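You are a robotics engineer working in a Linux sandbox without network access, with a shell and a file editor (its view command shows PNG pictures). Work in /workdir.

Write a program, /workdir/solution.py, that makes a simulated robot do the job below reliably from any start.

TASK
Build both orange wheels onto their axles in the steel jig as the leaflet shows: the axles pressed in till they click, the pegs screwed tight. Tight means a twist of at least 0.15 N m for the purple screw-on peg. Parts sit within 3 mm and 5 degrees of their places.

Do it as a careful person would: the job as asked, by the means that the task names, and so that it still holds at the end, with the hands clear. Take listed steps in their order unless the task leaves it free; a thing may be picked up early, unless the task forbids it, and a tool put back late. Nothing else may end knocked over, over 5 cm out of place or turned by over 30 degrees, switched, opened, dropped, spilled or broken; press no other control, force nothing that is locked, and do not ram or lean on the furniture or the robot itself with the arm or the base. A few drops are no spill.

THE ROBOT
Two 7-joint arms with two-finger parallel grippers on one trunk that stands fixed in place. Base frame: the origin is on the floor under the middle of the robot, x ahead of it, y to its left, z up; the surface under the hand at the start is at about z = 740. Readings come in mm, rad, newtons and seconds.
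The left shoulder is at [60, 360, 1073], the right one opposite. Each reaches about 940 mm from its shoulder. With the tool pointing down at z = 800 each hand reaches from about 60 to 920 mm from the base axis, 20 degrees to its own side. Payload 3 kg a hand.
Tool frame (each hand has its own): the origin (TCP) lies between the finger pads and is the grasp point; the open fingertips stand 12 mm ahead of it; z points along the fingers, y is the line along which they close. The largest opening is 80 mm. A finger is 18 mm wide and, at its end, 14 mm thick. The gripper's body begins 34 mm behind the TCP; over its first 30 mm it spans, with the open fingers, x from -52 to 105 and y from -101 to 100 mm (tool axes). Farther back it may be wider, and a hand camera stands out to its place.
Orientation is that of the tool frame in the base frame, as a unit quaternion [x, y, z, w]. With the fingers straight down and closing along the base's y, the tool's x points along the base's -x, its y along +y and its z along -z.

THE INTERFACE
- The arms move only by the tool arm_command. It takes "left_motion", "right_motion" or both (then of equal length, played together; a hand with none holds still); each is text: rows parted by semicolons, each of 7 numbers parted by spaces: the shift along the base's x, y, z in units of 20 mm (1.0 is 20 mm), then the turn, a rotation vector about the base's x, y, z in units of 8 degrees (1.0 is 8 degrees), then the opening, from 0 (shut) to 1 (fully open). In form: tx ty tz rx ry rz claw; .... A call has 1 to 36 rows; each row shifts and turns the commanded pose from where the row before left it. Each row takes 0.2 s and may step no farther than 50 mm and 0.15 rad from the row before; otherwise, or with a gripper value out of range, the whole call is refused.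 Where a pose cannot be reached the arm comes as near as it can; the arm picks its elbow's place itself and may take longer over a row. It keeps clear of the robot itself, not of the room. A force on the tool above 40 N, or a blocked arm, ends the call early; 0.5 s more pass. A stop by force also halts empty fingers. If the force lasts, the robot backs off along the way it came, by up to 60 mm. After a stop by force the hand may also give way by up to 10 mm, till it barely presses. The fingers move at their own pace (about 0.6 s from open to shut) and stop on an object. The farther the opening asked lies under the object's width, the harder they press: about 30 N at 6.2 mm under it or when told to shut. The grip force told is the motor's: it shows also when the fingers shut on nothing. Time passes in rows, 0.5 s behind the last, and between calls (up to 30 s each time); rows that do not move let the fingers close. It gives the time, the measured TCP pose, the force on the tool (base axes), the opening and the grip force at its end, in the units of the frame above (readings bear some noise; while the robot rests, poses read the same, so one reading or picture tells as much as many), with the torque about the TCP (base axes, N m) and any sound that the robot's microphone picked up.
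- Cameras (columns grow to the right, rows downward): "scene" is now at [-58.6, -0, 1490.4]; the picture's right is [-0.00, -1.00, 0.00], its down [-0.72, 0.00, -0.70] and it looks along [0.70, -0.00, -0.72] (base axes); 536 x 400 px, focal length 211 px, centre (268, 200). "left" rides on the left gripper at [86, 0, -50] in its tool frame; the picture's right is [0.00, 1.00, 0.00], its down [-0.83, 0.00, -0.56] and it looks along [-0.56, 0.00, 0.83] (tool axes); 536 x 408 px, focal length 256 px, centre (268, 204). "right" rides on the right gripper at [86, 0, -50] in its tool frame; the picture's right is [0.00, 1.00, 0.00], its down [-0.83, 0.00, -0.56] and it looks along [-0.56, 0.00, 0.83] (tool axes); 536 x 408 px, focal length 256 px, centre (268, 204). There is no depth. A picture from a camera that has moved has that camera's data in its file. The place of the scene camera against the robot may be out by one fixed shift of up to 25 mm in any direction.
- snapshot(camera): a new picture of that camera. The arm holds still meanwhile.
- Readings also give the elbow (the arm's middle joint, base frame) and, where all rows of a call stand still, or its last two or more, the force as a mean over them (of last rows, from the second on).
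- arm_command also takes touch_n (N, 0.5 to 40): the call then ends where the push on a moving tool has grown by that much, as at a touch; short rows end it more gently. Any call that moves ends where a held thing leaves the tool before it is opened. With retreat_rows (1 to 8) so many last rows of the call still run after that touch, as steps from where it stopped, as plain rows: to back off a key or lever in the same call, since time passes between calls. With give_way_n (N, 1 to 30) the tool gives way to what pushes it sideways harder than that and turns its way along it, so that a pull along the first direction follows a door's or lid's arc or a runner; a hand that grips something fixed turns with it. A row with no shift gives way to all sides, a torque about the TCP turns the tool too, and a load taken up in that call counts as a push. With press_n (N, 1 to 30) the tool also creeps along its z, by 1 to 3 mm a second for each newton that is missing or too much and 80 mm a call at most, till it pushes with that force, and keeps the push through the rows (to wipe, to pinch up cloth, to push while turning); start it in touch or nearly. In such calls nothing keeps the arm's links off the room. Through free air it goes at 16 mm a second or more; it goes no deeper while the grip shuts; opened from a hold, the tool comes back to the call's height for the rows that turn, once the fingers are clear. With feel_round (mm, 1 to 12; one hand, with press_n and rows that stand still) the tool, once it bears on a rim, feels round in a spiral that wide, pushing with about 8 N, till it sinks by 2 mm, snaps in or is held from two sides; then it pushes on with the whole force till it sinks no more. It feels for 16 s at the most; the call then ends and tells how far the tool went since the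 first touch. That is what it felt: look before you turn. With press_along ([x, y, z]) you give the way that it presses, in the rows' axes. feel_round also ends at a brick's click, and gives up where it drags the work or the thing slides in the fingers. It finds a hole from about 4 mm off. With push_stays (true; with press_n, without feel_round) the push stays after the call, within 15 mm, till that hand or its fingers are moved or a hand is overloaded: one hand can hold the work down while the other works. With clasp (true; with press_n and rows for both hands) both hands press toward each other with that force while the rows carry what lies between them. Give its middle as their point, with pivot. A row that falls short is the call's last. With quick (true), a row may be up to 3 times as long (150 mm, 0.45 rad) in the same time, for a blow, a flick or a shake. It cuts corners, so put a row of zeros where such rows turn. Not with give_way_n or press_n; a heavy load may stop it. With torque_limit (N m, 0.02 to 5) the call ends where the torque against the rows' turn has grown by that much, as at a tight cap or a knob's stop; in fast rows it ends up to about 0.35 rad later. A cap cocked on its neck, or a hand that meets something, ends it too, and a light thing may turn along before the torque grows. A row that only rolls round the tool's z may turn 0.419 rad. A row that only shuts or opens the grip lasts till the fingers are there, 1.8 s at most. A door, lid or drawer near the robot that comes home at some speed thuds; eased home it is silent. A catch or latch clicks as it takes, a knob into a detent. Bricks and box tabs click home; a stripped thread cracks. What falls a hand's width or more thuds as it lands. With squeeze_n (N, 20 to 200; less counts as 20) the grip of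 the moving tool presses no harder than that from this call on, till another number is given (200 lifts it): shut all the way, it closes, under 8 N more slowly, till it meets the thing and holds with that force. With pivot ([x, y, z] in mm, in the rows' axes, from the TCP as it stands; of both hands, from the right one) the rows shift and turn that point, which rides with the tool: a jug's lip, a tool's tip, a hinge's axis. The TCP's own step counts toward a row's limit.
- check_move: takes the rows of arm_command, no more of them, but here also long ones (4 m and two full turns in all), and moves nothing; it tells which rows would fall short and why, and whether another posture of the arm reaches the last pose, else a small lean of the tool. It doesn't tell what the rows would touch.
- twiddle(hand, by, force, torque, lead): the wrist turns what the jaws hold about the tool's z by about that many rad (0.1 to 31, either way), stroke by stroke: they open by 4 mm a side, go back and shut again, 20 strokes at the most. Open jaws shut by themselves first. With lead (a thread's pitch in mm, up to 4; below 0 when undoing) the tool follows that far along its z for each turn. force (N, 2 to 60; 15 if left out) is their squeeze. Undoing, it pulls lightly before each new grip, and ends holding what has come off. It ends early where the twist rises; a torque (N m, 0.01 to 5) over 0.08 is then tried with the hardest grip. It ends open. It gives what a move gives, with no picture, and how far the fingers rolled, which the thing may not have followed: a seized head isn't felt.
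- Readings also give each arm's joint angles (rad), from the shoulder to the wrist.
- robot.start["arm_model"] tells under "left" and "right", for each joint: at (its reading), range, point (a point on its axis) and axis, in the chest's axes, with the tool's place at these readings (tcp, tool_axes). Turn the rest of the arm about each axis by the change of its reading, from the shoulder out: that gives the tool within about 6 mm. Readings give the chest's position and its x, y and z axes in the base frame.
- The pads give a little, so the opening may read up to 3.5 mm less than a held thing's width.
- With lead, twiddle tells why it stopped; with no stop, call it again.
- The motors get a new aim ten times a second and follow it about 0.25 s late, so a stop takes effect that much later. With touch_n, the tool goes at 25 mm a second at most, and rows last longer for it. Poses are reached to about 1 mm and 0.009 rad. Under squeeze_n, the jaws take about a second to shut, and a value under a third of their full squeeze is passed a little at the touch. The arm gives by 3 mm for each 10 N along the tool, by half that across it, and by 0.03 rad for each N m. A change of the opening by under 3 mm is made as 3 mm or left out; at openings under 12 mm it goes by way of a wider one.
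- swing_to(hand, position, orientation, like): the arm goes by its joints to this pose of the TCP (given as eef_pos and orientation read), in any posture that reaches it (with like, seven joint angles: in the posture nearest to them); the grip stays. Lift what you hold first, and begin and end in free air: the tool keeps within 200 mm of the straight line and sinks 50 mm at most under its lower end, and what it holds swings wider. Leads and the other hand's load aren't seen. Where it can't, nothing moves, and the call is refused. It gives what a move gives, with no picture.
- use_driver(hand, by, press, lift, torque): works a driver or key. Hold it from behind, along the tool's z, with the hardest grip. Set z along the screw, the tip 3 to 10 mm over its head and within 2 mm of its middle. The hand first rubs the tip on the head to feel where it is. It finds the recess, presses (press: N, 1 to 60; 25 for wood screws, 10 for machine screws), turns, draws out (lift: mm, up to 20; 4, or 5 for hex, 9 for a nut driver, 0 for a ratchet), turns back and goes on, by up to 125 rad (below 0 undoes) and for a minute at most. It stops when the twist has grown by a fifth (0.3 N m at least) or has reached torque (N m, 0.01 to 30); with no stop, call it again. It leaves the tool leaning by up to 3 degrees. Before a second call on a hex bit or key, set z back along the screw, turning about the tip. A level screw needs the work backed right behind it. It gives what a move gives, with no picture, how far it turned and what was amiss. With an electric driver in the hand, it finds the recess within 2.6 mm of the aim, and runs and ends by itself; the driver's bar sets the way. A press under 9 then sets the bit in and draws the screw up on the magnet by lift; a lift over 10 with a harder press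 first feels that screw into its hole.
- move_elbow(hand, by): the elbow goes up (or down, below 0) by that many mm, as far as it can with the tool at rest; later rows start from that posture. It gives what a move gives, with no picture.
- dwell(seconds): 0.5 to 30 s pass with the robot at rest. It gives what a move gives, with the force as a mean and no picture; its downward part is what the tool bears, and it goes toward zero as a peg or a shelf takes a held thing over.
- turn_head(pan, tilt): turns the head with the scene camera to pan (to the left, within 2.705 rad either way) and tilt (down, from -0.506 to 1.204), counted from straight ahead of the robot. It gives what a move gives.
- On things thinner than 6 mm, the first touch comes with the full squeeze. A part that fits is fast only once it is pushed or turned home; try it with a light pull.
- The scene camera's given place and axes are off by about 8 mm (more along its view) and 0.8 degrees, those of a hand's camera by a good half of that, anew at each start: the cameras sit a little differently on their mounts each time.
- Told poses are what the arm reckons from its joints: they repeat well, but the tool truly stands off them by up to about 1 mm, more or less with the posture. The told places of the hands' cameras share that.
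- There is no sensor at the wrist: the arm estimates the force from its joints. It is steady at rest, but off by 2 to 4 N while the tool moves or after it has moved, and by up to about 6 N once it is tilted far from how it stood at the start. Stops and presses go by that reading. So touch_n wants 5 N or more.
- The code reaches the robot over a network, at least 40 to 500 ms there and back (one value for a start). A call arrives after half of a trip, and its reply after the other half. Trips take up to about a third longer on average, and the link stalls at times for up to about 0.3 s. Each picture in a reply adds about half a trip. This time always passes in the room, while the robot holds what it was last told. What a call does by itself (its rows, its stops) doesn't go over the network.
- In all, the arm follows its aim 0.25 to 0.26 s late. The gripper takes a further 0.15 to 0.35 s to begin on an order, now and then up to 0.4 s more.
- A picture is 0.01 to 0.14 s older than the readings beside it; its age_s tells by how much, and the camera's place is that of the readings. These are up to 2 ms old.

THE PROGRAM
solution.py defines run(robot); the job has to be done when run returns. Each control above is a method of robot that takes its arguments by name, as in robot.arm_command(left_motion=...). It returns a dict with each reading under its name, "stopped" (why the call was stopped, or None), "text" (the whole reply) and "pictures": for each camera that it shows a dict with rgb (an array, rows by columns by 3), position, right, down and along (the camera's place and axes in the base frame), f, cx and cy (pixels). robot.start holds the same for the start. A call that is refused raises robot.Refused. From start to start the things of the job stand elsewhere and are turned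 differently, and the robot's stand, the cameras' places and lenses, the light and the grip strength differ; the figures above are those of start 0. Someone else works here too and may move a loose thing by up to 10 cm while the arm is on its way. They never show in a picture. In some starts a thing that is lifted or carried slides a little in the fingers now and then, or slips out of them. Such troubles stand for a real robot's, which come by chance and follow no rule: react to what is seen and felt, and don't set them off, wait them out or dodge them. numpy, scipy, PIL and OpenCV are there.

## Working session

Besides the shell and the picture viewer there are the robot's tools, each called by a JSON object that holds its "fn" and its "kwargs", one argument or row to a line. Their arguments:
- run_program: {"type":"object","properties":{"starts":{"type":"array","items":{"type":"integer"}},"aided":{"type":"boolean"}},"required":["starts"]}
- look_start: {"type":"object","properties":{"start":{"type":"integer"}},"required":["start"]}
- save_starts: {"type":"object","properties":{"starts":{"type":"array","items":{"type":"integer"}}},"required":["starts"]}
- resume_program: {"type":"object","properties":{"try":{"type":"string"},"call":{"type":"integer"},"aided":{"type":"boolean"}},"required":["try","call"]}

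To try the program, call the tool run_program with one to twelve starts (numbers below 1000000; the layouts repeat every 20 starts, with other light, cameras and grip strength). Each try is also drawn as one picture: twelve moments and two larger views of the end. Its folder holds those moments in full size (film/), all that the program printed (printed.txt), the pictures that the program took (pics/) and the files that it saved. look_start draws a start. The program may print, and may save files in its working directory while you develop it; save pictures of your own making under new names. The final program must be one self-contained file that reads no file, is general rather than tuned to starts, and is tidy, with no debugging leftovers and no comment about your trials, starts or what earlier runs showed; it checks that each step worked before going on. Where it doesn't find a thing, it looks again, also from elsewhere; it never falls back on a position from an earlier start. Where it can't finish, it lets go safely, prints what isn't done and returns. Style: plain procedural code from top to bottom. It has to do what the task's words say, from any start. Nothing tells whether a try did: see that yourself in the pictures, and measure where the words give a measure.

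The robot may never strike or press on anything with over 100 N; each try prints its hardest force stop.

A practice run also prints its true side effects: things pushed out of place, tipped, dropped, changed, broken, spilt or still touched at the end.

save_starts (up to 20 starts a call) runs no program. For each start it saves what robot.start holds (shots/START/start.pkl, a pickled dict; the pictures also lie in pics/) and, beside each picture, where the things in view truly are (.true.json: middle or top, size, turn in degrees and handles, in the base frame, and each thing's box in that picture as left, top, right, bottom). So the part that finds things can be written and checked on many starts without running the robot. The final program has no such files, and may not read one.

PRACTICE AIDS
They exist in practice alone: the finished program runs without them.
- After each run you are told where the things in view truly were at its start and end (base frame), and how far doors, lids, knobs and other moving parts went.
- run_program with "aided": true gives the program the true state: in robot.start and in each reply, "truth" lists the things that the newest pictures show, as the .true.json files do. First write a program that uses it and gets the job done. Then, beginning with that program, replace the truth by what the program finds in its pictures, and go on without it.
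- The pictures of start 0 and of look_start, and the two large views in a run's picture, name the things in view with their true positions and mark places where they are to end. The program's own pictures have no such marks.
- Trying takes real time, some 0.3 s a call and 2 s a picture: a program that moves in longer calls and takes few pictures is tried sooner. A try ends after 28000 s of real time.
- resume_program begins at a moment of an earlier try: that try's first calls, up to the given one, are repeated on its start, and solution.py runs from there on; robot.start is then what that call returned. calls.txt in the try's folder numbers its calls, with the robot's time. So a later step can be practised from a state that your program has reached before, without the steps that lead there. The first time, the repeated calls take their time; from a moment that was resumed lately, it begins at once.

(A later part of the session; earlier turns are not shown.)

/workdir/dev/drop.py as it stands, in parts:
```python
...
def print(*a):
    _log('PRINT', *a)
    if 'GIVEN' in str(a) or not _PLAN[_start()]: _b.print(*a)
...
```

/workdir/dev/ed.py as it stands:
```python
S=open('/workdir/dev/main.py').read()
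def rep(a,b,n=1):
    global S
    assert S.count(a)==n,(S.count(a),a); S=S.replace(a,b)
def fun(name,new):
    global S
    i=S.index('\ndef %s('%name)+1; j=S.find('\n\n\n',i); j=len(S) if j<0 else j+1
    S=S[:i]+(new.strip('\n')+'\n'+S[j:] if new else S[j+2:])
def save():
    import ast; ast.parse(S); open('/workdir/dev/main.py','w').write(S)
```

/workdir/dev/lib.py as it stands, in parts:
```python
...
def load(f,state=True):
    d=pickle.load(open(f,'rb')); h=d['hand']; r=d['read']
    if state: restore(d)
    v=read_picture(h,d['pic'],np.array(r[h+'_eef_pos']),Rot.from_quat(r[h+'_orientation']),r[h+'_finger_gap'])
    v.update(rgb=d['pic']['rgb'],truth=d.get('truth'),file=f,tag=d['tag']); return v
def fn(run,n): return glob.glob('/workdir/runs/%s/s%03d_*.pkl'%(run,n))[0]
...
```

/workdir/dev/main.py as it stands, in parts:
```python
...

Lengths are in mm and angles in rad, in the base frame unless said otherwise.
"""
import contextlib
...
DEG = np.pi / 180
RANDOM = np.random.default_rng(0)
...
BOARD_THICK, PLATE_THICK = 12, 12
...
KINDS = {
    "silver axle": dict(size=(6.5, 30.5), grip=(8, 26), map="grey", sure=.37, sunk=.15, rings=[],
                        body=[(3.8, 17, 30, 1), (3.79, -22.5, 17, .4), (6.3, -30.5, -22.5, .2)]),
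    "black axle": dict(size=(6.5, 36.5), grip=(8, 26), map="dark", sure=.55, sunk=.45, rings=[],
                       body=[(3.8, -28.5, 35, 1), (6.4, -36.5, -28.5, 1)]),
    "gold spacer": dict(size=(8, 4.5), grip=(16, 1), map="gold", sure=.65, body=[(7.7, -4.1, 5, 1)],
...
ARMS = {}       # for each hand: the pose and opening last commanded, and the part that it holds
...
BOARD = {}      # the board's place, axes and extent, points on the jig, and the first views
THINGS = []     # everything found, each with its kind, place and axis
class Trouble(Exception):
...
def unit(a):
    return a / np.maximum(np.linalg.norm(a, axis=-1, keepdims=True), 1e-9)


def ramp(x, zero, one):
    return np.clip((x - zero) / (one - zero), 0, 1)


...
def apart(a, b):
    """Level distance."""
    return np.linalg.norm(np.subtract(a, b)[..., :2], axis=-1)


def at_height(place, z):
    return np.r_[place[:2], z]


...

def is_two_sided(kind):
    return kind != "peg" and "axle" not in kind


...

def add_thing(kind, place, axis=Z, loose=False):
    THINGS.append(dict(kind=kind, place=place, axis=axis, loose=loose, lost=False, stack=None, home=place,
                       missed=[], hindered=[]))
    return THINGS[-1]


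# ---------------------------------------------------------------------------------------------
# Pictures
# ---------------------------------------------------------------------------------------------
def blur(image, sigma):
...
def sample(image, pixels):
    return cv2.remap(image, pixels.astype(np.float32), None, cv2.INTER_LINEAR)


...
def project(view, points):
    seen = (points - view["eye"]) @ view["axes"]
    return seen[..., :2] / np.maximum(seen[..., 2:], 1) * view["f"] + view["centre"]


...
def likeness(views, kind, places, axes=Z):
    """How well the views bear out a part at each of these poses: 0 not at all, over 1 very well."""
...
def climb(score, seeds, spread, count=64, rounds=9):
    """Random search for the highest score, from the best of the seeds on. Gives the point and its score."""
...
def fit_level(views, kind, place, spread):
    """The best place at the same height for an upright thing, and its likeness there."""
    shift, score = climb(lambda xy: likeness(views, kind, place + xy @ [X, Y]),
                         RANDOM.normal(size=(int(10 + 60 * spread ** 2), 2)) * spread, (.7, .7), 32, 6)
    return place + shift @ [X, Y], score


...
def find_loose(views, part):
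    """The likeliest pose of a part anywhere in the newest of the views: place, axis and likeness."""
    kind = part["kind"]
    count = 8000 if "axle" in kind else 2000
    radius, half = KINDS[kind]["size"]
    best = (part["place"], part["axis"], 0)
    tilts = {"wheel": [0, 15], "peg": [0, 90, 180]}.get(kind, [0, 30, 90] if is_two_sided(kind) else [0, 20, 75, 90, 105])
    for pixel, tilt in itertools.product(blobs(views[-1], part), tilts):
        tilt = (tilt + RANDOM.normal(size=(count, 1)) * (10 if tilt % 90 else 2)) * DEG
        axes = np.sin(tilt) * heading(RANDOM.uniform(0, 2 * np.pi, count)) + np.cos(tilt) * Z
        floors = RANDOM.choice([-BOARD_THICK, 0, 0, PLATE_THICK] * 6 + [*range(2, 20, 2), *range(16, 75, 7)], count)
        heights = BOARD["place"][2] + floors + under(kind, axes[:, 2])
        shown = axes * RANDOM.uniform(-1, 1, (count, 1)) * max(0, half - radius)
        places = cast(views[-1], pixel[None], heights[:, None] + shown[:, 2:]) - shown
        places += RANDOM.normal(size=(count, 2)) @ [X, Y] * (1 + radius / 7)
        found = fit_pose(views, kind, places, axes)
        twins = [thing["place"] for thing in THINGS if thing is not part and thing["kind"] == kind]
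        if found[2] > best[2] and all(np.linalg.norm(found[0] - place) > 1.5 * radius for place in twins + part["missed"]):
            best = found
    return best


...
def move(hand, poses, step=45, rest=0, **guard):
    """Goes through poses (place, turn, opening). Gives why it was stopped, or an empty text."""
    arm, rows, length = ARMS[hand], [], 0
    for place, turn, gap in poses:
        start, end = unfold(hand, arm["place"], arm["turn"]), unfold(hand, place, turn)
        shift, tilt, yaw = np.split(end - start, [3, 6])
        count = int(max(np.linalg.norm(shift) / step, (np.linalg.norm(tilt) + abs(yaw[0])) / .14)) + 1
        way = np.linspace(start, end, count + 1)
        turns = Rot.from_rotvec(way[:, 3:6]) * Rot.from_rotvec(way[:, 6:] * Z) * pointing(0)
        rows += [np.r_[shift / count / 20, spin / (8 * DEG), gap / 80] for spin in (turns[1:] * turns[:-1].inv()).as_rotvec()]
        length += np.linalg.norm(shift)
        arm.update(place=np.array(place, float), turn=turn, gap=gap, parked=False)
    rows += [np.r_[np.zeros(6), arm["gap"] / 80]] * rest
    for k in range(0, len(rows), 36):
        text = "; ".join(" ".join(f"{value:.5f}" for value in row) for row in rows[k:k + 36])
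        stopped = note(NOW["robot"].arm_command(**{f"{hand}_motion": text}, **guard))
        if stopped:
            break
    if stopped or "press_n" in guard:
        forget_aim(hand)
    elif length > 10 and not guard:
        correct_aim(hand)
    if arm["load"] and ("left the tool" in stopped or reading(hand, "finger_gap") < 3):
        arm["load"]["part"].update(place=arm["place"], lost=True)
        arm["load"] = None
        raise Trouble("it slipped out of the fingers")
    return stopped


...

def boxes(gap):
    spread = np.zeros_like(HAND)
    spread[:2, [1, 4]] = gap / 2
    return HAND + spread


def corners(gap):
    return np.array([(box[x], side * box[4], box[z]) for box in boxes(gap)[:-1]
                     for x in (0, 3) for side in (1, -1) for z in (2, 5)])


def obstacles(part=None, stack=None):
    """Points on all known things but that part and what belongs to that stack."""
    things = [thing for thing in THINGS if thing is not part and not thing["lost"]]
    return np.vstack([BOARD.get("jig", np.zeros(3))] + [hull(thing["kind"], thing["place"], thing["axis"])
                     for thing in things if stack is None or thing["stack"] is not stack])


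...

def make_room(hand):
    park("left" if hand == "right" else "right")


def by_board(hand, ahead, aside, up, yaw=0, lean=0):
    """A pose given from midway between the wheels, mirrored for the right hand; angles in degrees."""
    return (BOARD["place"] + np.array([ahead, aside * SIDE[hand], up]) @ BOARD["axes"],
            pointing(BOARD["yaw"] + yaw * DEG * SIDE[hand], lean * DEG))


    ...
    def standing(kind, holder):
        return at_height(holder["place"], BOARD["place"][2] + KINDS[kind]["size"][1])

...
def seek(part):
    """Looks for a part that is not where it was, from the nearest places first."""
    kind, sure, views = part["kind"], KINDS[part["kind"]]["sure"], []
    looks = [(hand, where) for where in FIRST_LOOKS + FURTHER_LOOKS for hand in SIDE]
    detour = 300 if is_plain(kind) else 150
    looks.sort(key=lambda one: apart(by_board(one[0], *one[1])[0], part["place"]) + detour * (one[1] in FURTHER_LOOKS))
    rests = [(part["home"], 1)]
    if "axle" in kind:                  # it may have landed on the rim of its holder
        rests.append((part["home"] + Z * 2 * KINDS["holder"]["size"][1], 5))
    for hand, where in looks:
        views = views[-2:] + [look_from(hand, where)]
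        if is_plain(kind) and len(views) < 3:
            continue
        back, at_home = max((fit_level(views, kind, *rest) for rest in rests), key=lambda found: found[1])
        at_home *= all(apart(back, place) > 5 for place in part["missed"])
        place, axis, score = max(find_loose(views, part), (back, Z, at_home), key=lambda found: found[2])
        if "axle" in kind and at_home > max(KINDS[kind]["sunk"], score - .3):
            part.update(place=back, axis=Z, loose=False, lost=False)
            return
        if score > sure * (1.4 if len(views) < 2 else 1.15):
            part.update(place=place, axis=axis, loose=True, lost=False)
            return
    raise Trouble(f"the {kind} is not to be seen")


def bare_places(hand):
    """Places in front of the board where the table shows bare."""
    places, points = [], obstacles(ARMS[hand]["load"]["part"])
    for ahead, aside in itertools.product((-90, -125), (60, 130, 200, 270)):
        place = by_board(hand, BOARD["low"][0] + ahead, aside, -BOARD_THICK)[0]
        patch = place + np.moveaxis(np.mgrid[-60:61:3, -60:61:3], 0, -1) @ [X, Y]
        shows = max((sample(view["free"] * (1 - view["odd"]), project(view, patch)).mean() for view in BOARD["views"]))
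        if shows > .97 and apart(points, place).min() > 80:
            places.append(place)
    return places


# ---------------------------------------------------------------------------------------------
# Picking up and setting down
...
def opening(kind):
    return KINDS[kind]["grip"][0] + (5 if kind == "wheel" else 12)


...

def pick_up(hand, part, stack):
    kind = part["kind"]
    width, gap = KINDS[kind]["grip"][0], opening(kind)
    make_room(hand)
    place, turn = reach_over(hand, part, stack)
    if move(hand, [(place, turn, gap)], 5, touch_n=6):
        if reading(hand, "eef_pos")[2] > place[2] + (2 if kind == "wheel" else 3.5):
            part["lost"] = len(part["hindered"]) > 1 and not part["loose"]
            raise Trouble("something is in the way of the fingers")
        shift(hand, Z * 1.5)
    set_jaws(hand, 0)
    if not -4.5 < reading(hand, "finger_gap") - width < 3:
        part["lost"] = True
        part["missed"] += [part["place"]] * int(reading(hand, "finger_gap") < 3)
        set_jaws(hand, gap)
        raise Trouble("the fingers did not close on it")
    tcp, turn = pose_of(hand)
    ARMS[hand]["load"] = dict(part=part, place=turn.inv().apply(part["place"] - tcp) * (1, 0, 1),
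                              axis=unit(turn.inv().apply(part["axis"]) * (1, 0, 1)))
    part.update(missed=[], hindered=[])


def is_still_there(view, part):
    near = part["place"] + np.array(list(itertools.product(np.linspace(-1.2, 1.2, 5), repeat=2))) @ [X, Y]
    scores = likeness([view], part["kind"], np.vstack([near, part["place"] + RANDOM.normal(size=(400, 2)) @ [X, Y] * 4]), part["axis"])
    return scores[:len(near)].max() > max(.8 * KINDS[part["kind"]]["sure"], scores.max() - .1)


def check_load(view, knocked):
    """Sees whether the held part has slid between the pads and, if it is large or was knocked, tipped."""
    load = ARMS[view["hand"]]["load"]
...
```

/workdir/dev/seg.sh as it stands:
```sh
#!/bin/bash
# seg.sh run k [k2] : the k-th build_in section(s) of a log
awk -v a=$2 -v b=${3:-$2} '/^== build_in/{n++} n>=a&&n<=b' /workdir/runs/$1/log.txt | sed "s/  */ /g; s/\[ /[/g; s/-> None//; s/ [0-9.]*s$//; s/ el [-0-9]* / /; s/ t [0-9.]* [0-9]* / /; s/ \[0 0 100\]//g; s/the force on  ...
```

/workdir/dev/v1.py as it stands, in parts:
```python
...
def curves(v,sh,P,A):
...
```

View /workdir/pics/a.png

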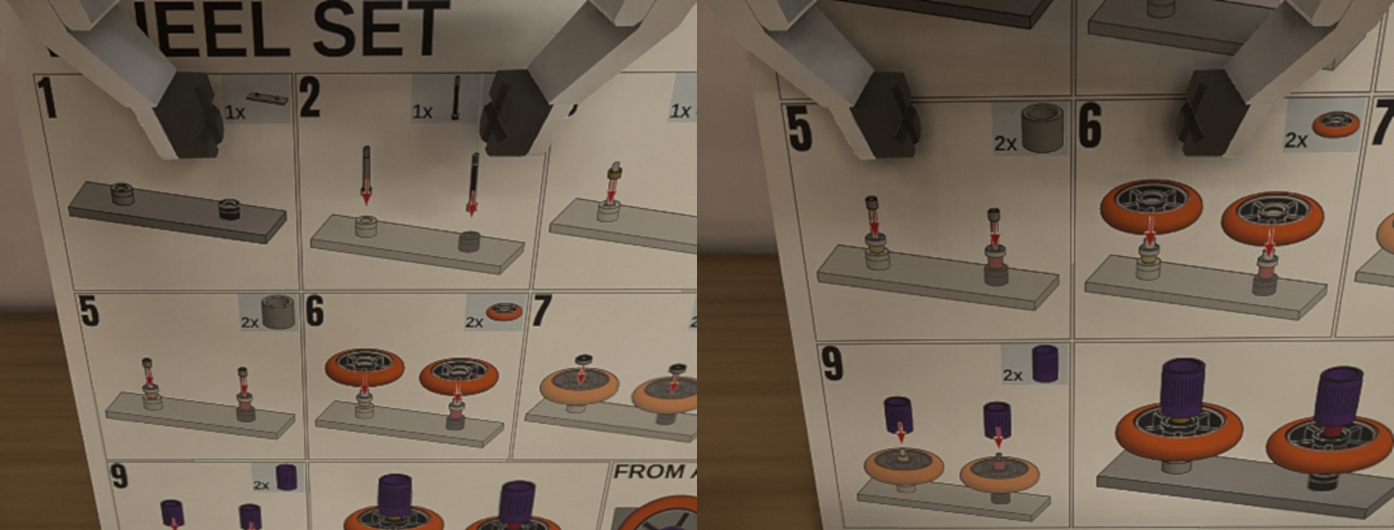

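```bash
cd /workdir/dev; python - <<'E'
import re,glob
T={100:[(683,411),(579,-314)],101:[(588,409),(634,-342)],102:[(525,340),(646,-299)],103:[(707,135),(646,-299)],104:[(693,92),(635,-392)],105:[(842,505),(746,-249)],106:[(658,196),(642,-338)],107:[(665,395),(671,-299)],108:[(675,433),(822,-290)],109:[(746,321),(746,-338)],110:[(576,266),(571,-420)],111:[(514,310),(674,-442)]}
for s in T:
    L=open('/workdir/runs/016_start%d/log.txt'%s).read()
    print(s,T[s],re.findall(r"'peg', \[([^]]*)\]",L),[' '.join(x.split()) for x in re.findall(r'locate .*-> \w+ <peg \[([^]]*)\]',L)])
E
./seg.sh 016_start100 10 | head -40
```

```text
100 [(683, 411), (579, -314)] ['683.2, 411.7, 774.0', '579.4, -313.7, 774.1'] ['683. 411.8 774.8', '579.5 -313.6 774.1']
101 [(588, 409), (634, -342)] ['587.7, 409.4, 774.7', '636.7, -344.6, 770.8'] ['587.8 409.2 774.8', '634.1 -342.6 774.7']
102 [(525, 340), (646, -299)] ['525.7, 341.1, 775.2', '646.4, -299.9, 774.7'] ['525.2 339.9 774.6', '646.4 -299.8 774.6']
103 [(707, 135), (646, -299)] ['707.6, 134.7, 774.6', '646.3, -299.2, 774.5'] ['707.1 135.1 775.2', '646.2 -299.2 774.9']
104 [(693, 92), (635, -392)] ['694.1, 92.5, 774.3', '634.9, -392.3, 774.6'] ['693.1 92.4 774.9', '635.1 -392.6 774.7']
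105 [(842, 505), (746, -249)] ['829.8, 494.1, 769.6', '746.2, -249.0, 774.6'] ['842.4 504.4 757.6', '842.4 504.6 757.9', '525.9 141.6 756.8', '491.1 138.2 763.', '746.1 -248.7 774.4']
106 [(658, 196), (642, -338)] ['658.2, 196.4, 774.3', '642.1, -338.2, 757.2'] ['657.9 196.5 775.4', '641.9 -337.6 757.7', '376. 27.3 757.2', '373.4 30.6 763.1']
107 [(665, 395), (671, -299)] ['664.9, 395.6, 774.6', '671.5, -299.2, 774.4'] ['665.1 395.4 774.5', '671.4 -298.8 774.6']
108 [(675, 433), (822, -290)] ['674.7, 432.8, 774.8', '822.0, -290.2, 773.9'] ['675. 432.7 774.5', '822. -290.2 774.5']
109 [(746, 321), (746, -338)] ['746.5, 321.7, 775.4', '746.8, -337.7, 775.1'] ['746.5 321.4 775.4', '747. -337.4 774.8']
110 [(576, 266), (571, -420)] ['575.9, 266.6, 774.5', '571.6, -420.1, 775.0'] ['575.8 266.2 774.7', '571.7 -420.2 774.9']
111 [(514, 310), (674, -442)] ['514.0, 310.9, 774.9', '675.8, -442.0, 774.5'] ['514. 310.8 774.5', '675.2 -442.2 775.']
== build_in (<black [566. -33.5]> wheel 796.69)
146 l [523. 352.6 921.1] e [0.4 -0.7 0.4] F [-0.4, -0.1, 0.1] g 45.2 
 # plan_grip (right <wheel [695.9 -243.1 772.7]> <black [566. -33.5]>) -> ((0.18 0.00 0) 0.00)
147 r [696.6 -242.5 847.3] e [0.7 0.6 -0.2] F [0.0, 1.0, -0.6] g 47.5 
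 # locate ((v38) <wheel [695.9 -243.1 772.7]>) -> True <wheel [696.2 -243.3 772.7]> 1.34
149 r [696.6 -243.4 804.6] e [0.4 -0.1 -0.1] F [0.0, 0.9, 0.2] g 36.5 
150 r {touch_n: 6} [696.2 -243.2 792.7] e [-0. 0.1 0.2] F [-0.9, 1.0, -0.3] g 36.5 
151 r [696.2 -243.2 792.8] e [-0. 0.1 0.3] F [-1.0, 0.9, 0.0] g 31.0 
 # pick_up (right <wheel [695.9 -243.1 772.7]> <black [566. -33.5]>)  [-0.1 -0. 20.1] 0.1 deg
152 r [694.3 -240.9 891.6] e [128.3 -207.4 0.8] F [-0.9, 0.5, -0.4] g 0.0 foot [694.3 -240.8 859.5] the held thing left the tool; the commanded pose is now the 
PRINT The wheel for the black axle: it slipped out of the fingers.
== seek (<wheel [694.3 -240.9 891.6]>)
153 r [607.3 -266.2 891. ] e [-0. -0.1 0.3] F [-0.1, 0.6, 0.7] g 79.5 
 # find_loose ((v39) <wheel [694.3 -240.9 891.6]>) -> ([691.2 -242.7 777.2] [0.1 0. 1. ] 1.09)
 # seek (<wheel [694.3 -240.9 891.6]>)  <wheel [695.4 -243.9 772.7]>
 # plan_grip (right <wheel [695.4 -243.9 772.7]> <black [566. -33.5]>) -> ((0.18 0.00 0) 0.00)
155 r [695.1 -243.2 922.6] e [-0.3 0.7 0.1] F [-0.9, -1.3, -0.7] g 70.5 
156 r {touch_n: 10} [695.6 -244. 881.9] e [0.2 -0.1 -0.6] F [-1.2, 1.2, 0.2] g 70.5 
158 r [695.4 -244.6 887.6] e [-0. -0.7 0.1] F [-0.8, -0.5, 0.1] g 47.5 
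159 r {touch_n: 10} [695.4 -244.3 847.1] e [-0. -0.4 -0.4] F [-0.4, 1.0, -0.3] g 47.5 
 # locate ((v40 v41) <wheel [695.4 -243.9 772.7]>) -> True <wheel [695.6 -243.7 772.8] [1 0 100]> 1.35
161 r {touch_n: 10} [696.2 -243.8 805.1] e [0.5 -0.1 0. ] F [-0.8, 0.0, 0.0] g 36.5 
 # is_still_there (v42 <wheel [695.6 -243.7 772.8] [1 0 100]>) -> True
163 r {touch_n: 6} [695.9 -243.8 793. ] e [0.2 -0.1 0.4] F [-1.3, -0.7, 0.4] g 36.5 
164 r [695.8 -243.9 793. ] e [0.1 -0.2 0.4] F [-1.8, -1.0, 0.1] g 30.5 
 # pick_up (right <wheel [695.4 -243.9 772.7]> <black [566. -33.5]>)  [0. 0. 20.2] 0.1 deg
165 r [566.3 -33.1 890.8] e [0.2 0.3 -0.1] F [-0.8, -1.1, -2.5] g 30.5 foot [566.1 -33.1 858.6] 
 # check_load (v43 False)  [0. 0. 20.2] 0.1 deg at [566.2 -33.1 870.6]
167 r [566.5 -33.2 883.5] e [0.4 0.2 0.6] F [0.1, 0.0, -2.2] g 30.5 foot [566.3 -33.2 851.3] 
168 r {touch_n: 9} [566.4 -33.1 828.9] e [0.4 0.5 1. ] F [-0.9, -0.4, 2.6] g 30.5 foot [566.2 -33.1 796.7] 
169 r [566.3 -33.1 828.4] e [0.3 0.5 0.5] F [-0.6, -0.3, 2.9] g 35.5 
170 r [565.7 -33.5 886.1] e [-0.3 0.1 -0.6] F [0.0, -0.4, 0.1] g 44.5 
 # height_on_axle (right <black [566. -33.5]> wheel 796.69) -> 0.19
```

```bash
cd /workdir/dev; awk 'length>120{print FILENAME":"FNR": "$0}' main.py; python -m pyflakes main.py 2>&1 | head; python - <<'E'
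import ast,re
S=open('main.py').read(); t=ast.parse(S)
for n in t.body:
    names=[]
    if isinstance(n,(ast.FunctionDef,ast.ClassDef)): names=[n.name]
    elif isinstance(n,ast.Assign): names=[x.id for tt in n.targets for x in ast.walk(tt) if isinstance(x,ast.Name)]
    for a in names:
        if len(re.findall(r'\b%s\b'%a,S))<2: print('unused',a)
print([n.name for n in t.body if isinstance(n,ast.FunctionDef) and not ast.get_docstring(n)])
for n in ast.walk(t):
    if isinstance(n,ast.FunctionDef):
        st={x.id for x in ast.walk(n) if isinstance(x,ast.Name) and isinstance(x.ctx,ast.Store)}|{a.arg for a in n.args.args}
        ld={x.id for x in ast.walk(n) if isinstance(x,ast.Name) and isinstance(x.ctx,ast.Load)}
        if st-ld-{'_'}: print(n.name,st-ld-{'_'})
E
```

```text
main.py:188:     view["grey"] = np.tanh(2.5 * ramp(blue - red, .08, .6)) * (1 - np.maximum.reduce([view["blue"], view["purple"], view["dark"]]))
main.py:242:         curves.append((*np.broadcast_arrays(points, inside), normals, *np.broadcast_arrays(shows, cue, points[..., 0])[:2]))
main.py:287:             step = sample(image, middles) - np.maximum(*(sample(image, middles + k * (points - middles)) for k in (1.4, -1.4)))
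main.py:289:             step = np.tanh(sum(sample(image, points - k * normals) - sample(image, points + k * normals) for k in (1, 2)) / 2)
main.py:392:     tilts = {"wheel": [0, 15], "peg": [0, 90, 180]}.get(kind, [0, 30, 90] if is_two_sided(kind) else [0, 20, 75, 90, 105])
main.py:403:         if found[2] > best[2] and all(np.linalg.norm(found[0] - place) > 1.5 * radius for place in twins + part["missed"]):
main.py:511:         rows += [np.r_[shift / count / 20, spin / (8 * DEG), gap / 80] for spin in (turns[1:] * turns[:-1].inv()).as_rotvec()]
main.py:674: FIRST_LOOKS = [(-270, 230, 240, 0, -15), (-150, 270, 190), (-90, 60, 150, -10), (-100, 250, 135, -50), (-90, 300, 140, 40)]
main.py:675: FURTHER_LOOKS = [(-130, 0, 260), (-20, 150, 200, 0, 10), (-50, 400, 230), (-220, 400, 200, 30), (-260, 30, 170, -40, -15),
main.py:736:     holders = sorted(all_of("holder"), key=lambda holder: likeness(views, "black axle", standing("black axle", holder))[0])
main.py:976:     scores = likeness([view], part["kind"], np.vstack([near, part["place"] + RANDOM.normal(size=(400, 2)) @ [X, Y] * 4]), part["axis"])
main.py:1137:         return likeness([view], kind, at_height(stack["place"], seat + half) + poses[:, :3], unit(Z + poses[:, 3:] @ [X, Y])) - doubt
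main.py:1235:             top = stack["mark"]["place"] + Z * KINDS["peg"]["size"][1] if pegged else at_height(stack["place"], stack["tip"])
main.py:1278:             print(f"Not done on the {stack['name']}:", ", ".join(kind for kind, _ in stack["steps"][stack["done"]:]) or "nothing")
python3.13: No module named pyflakes
['unit', 'ramp', 'wrap', 'heading', 'at_height', 'is_two_sided', 'add_thing', 'blur', 'sample', 'blot', 'project', 'reading', 'pose_of', 'look', 'shift', 'set_jaws', 'boxes', 'corners', 'park', 'make_room', 'hand_for', 'all_of', 'is_upright', 'opening', 'pick_up', 'is_still_there', 'foot_of_load', 'run']
```

```bash
cd /workdir/dev; cat > e3.py <<'E'
from ed import *
rep('''Lengths are in mm and angles in rad, in the base frame unless said otherwise.
''','''The hand cameras find the kit. Each axle is pressed into the socket of its colour till it clicks, and
takes a spacer, a bearing, the core tube, the wheel, a bearing and a spacer; then its peg is screwed tight.

Lengths are in mm and angles in rad, in the base frame unless said otherwise.
''')
rep('''    view["grey"] = np.tanh(2.5 * ramp(blue - red, .08, .6)) * (1 - np.maximum.reduce([view["blue"], view["purple"], view["dark"]]))
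''','''    view["grey"] = np.tanh(2.5 * ramp(blue - red, .08, .6))
    view["grey"] *= 1 - np.maximum.reduce([view["blue"], view["purple"], view["dark"]])
''')
rep('''        curves.append((*np.broadcast_arrays(points, inside), normals, *np.broadcast_arrays(shows, cue, points[..., 0])[:2]))
''','''        shows, cue, _ = np.broadcast_arrays(shows, cue, points[..., 0])
        curves.append((*np.broadcast_arrays(points, inside), normals, shows, cue))
''')
rep('''            step = sample(image, middles) - np.maximum(*(sample(image, middles + k * (points - middles)) for k in (1.4, -1.4)))
''','''            beside = [sample(image, middles + k * (points - middles)) for k in (1.4, -1.4)]
            step = sample(image, middles) - np.maximum(*beside)
''')
rep('''            step = np.tanh(sum(sample(image, points - k * normals) - sample(image, points + k * normals) for k in (1, 2)) / 2)
''','''            steps = [sample(image, points - k * normals) - sample(image, points + k * normals) for k in (1, 2)]
            step = np.tanh(sum(steps) / 2)
''')
rep('''    tilts = {"wheel": [0, 15], "peg": [0, 90, 180]}.get(kind, [0, 30, 90] if is_two_sided(kind) else [0, 20, 75, 90, 105])
''','''    tilts = [0, 30, 90] if is_two_sided(kind) else [0, 20, 75, 90, 105]
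    tilts = {"wheel": [0, 15], "peg": [0, 90, 180]}.get(kind, tilts)
    ruled_out = part["missed"] + [thing["place"] for thing in all_of(kind) if thing is not part]
''')
rep('''        twins = [thing["place"] for thing in THINGS if thing is not part and thing["kind"] == kind]
''','')
rep('''for place in twins + part["missed"]):''','''for place in ruled_out):''')
rep('''        rows += [np.r_[shift / count / 20, spin / (8 * DEG), gap / 80] for spin in (turns[1:] * turns[:-1].inv()).as_rotvec()]
        length += np.linalg.norm(shift)
''','''        spins = (turns[1:] * turns[:-1].inv()).as_rotvec()
        rows += [np.r_[offset / count / 20, spin / (8 * DEG), gap / 80] for spin in spins]
        length += np.linalg.norm(offset)
''')
rep('''        shift, tilt, yaw = np.split(end - start, [3, 6])
        count = int(max(np.linalg.norm(shift) / step''','''        offset, tilt, yaw = np.split(end - start, [3, 6])
        count = int(max(np.linalg.norm(offset) / step''')
rep('''    shift, score = climb(lambda xy: likeness(views, kind, place + xy @ [X, Y]),
                         RANDOM.normal(size=(int(10 + 60 * spread ** 2), 2)) * spread, (.7, .7), 32, 6)
    return place + shift @ [X, Y], score''','''    seeds = RANDOM.normal(size=(int(10 + 60 * spread ** 2), 2)) * spread
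    offset, score = climb(lambda xy: likeness(views, kind, place + xy @ [X, Y]), seeds, (.7, .7), 32, 6)
    return place + offset @ [X, Y], score''')
rep('''FIRST_LOOKS = [(-270, 230, 240, 0, -15), (-150, 270, 190), (-90, 60, 150, -10), (-100, 250, 135, -50), (-90, 300, 140, 40)]
FURTHER_LOOKS = [(-130, 0, 260), (-20, 150, 200, 0, 10), (-50, 400, 230), (-220, 400, 200, 30), (-260, 30, 170, -40, -15),
                 (-150, 200, 160, 70), (-30, 300, 300, -20, 10)]''','''FIRST_LOOKS = [(-270, 230, 240, 0, -15), (-150, 270, 190), (-90, 60, 150, -10), (-100, 250, 135, -50),
               (-90, 300, 140, 40)]
FURTHER_LOOKS = [(-130, 0, 260), (-20, 150, 200, 0, 10), (-50, 400, 230), (-220, 400, 200, 30),
                 (-260, 30, 170, -40, -15), (-150, 200, 160, 70), (-30, 300, 300, -20, 10)]''')
rep('''    holders = sorted(all_of("holder"), key=lambda holder: likeness(views, "black axle", standing("black axle", holder))[0])
''','''    holders = all_of("holder")
    holders.sort(key=lambda holder: likeness(views, "black axle", standing("black axle", holder))[0])
''')
fun('is_still_there','''
def is_still_there(view, part):
    """Whether a part shows at its place about as well as anywhere round it."""
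    near = np.array(list(itertools.product(np.linspace(-1.2, 1.2, 5), repeat=2)))
    offsets = np.vstack([near, RANDOM.normal(size=(400, 2)) * 4])
    scores = likeness([view], part["kind"], part["place"] + offsets @ [X, Y], part["axis"])
    return scores[:len(near)].max() > max(.8 * KINDS[part["kind"]]["sure"], scores.max() - .1)
''')
rep('''        return likeness([view], kind, at_height(stack["place"], seat + half) + poses[:, :3], unit(Z + poses[:, 3:] @ [X, Y])) - doubt
''','''        places = at_height(stack["place"], seat + half) + poses[:, :3]
        return likeness([view], kind, places, unit(Z + poses[:, 3:] @ [X, Y])) - doubt
''')
rep('''            top = stack["mark"]["place"] + Z * KINDS["peg"]["size"][1] if pegged else at_height(stack["place"], stack["tip"])
''','''            height = stack["mark"]["place"][2] + KINDS["peg"]["size"][1] if pegged else stack["tip"]
            top = at_height(stack["place"], height)
''')
rep('''            print(f"Not done on the {stack['name']}:", ", ".join(kind for kind, _ in stack["steps"][stack["done"]:]) or "nothing")
''','''            missing = [kind for kind, _ in stack["steps"][stack["done"]:]]
            print(f"Not done on the {stack['name']}: {', '.join(missing) or 'nothing'}.")
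        if not stacks:
            print("Neither wheel is built.")
''')
# all_of belongs with add_thing
fun('all_of','')
rep('''    return THINGS[-1]
''','''    return THINGS[-1]


def all_of(kind):
    return [thing for thing in THINGS if thing["kind"] == kind]
''')
rep('''def add_thing(kind, place, axis=Z, loose=False):
''','''def add_thing(kind, place, axis=Z, loose=False):
    """Notes a thing. It is loose if nothing holds it; missed are places where it was not, hindered are failed grips."""
''')
rep('''def is_two_sided(kind):
''','''def is_two_sided(kind):
    """Whether a part may go on either way up."""
''')
rep('''def boxes(gap):
''','''def boxes(gap):
    """The boxes of the hand at that opening."""
''')
rep('''def corners(gap):
''','''def corners(gap):
    """The corners of the hand's solid boxes, eight for each, in tool axes."""
''')
rep('''def make_room(hand):
''','''def make_room(hand):
    """Takes the other hand out of this one's way."""
''')
rep('''def pick_up(hand, part, stack):
''','''def pick_up(hand, part, stack):
    """Grips a part, checks the grip by its width, and notes how the part sits in the hand."""
''')
rep('''    if "axle" in kind:
        return seat - 1, seat + 3
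    if kind == "wheel":
        return seat - 1, seat + 3
''','''    if "axle" in kind or kind == "wheel":
        return seat - 1, seat + 3
''')
fun('bare_places','''
def bare_places(hand):
    """The places in front of the board where the table shows barest."""
    places, points = [], obstacles(ARMS[hand]["load"]["part"])
    for ahead, aside in itertools.product((-90, -125), (60, 130, 200, 270)):
        place = by_board(hand, BOARD["low"][0] + ahead, aside, -BOARD_THICK)[0]
        patch = place + np.moveaxis(np.mgrid[-60:61:3, -60:61:3], 0, -1) @ [X, Y]
        bare = max(sample(view["free"] * (1 - view["odd"]), project(view, patch)).mean() for view in BOARD["views"])
        if apart(points, place).min() > 80:
            places.append((place, bare))
    enough = min(.97, max((bare for _, bare in places), default=0))
    return [place for place, bare in places if bare >= enough]
''')
save()
E
python e3.py; awk 'length>120{print FILENAME":"FNR": "$0}' main.py; cp main.py main_017.py; cp main.py ../solution.py
export OMP_NUM_THREADS=1 OPENBLAS_NUM_THREADS=1; cat > t22.py <<'E'
from lib import *
run='016_start105'
f=sorted(glob.glob('/workdir/runs/%s/s*_reachover.pkl'%run))[0]; n=int(f.split('/s')[-1][:3])
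v=load(f); BOARD['views']=[load(fn(run,k),False) for k in range(3,13)]
part=max(all_of('peg'),key=lambda t:t['place'][1]); print(is_still_there(v,part), v['grey'].dtype)
print(find_loose([load(fn(run,k),False) for k in (n-2,n-1)],part))
ARMS['left']['load']=dict(part=part); print(np.array(bare_places('left')))
print(fit_level(BOARD['views'],'silver axle',all_of('silver axle')[0]['home'],1))
E
python t22.py
```

```text
True float32
(array([842.3, 504.6, 758. ]), array([ 0.1,  1. , -0. ]), np.float64(1.181129947310654))
[[525.5 142.4 739.5]
 [525.4 212.4 739.5]
 [525.3 282.4 739.5]
 [525.2 352.4 739.5]
 [490.5 142.4 739.5]
 [490.4 212.4 739.5]
 [490.3 282.4 739.5]
 [490.2 352.4 739.5]]
(array([850.7, -74. , 782. ]), np.float64(0.31577410764198605))
```

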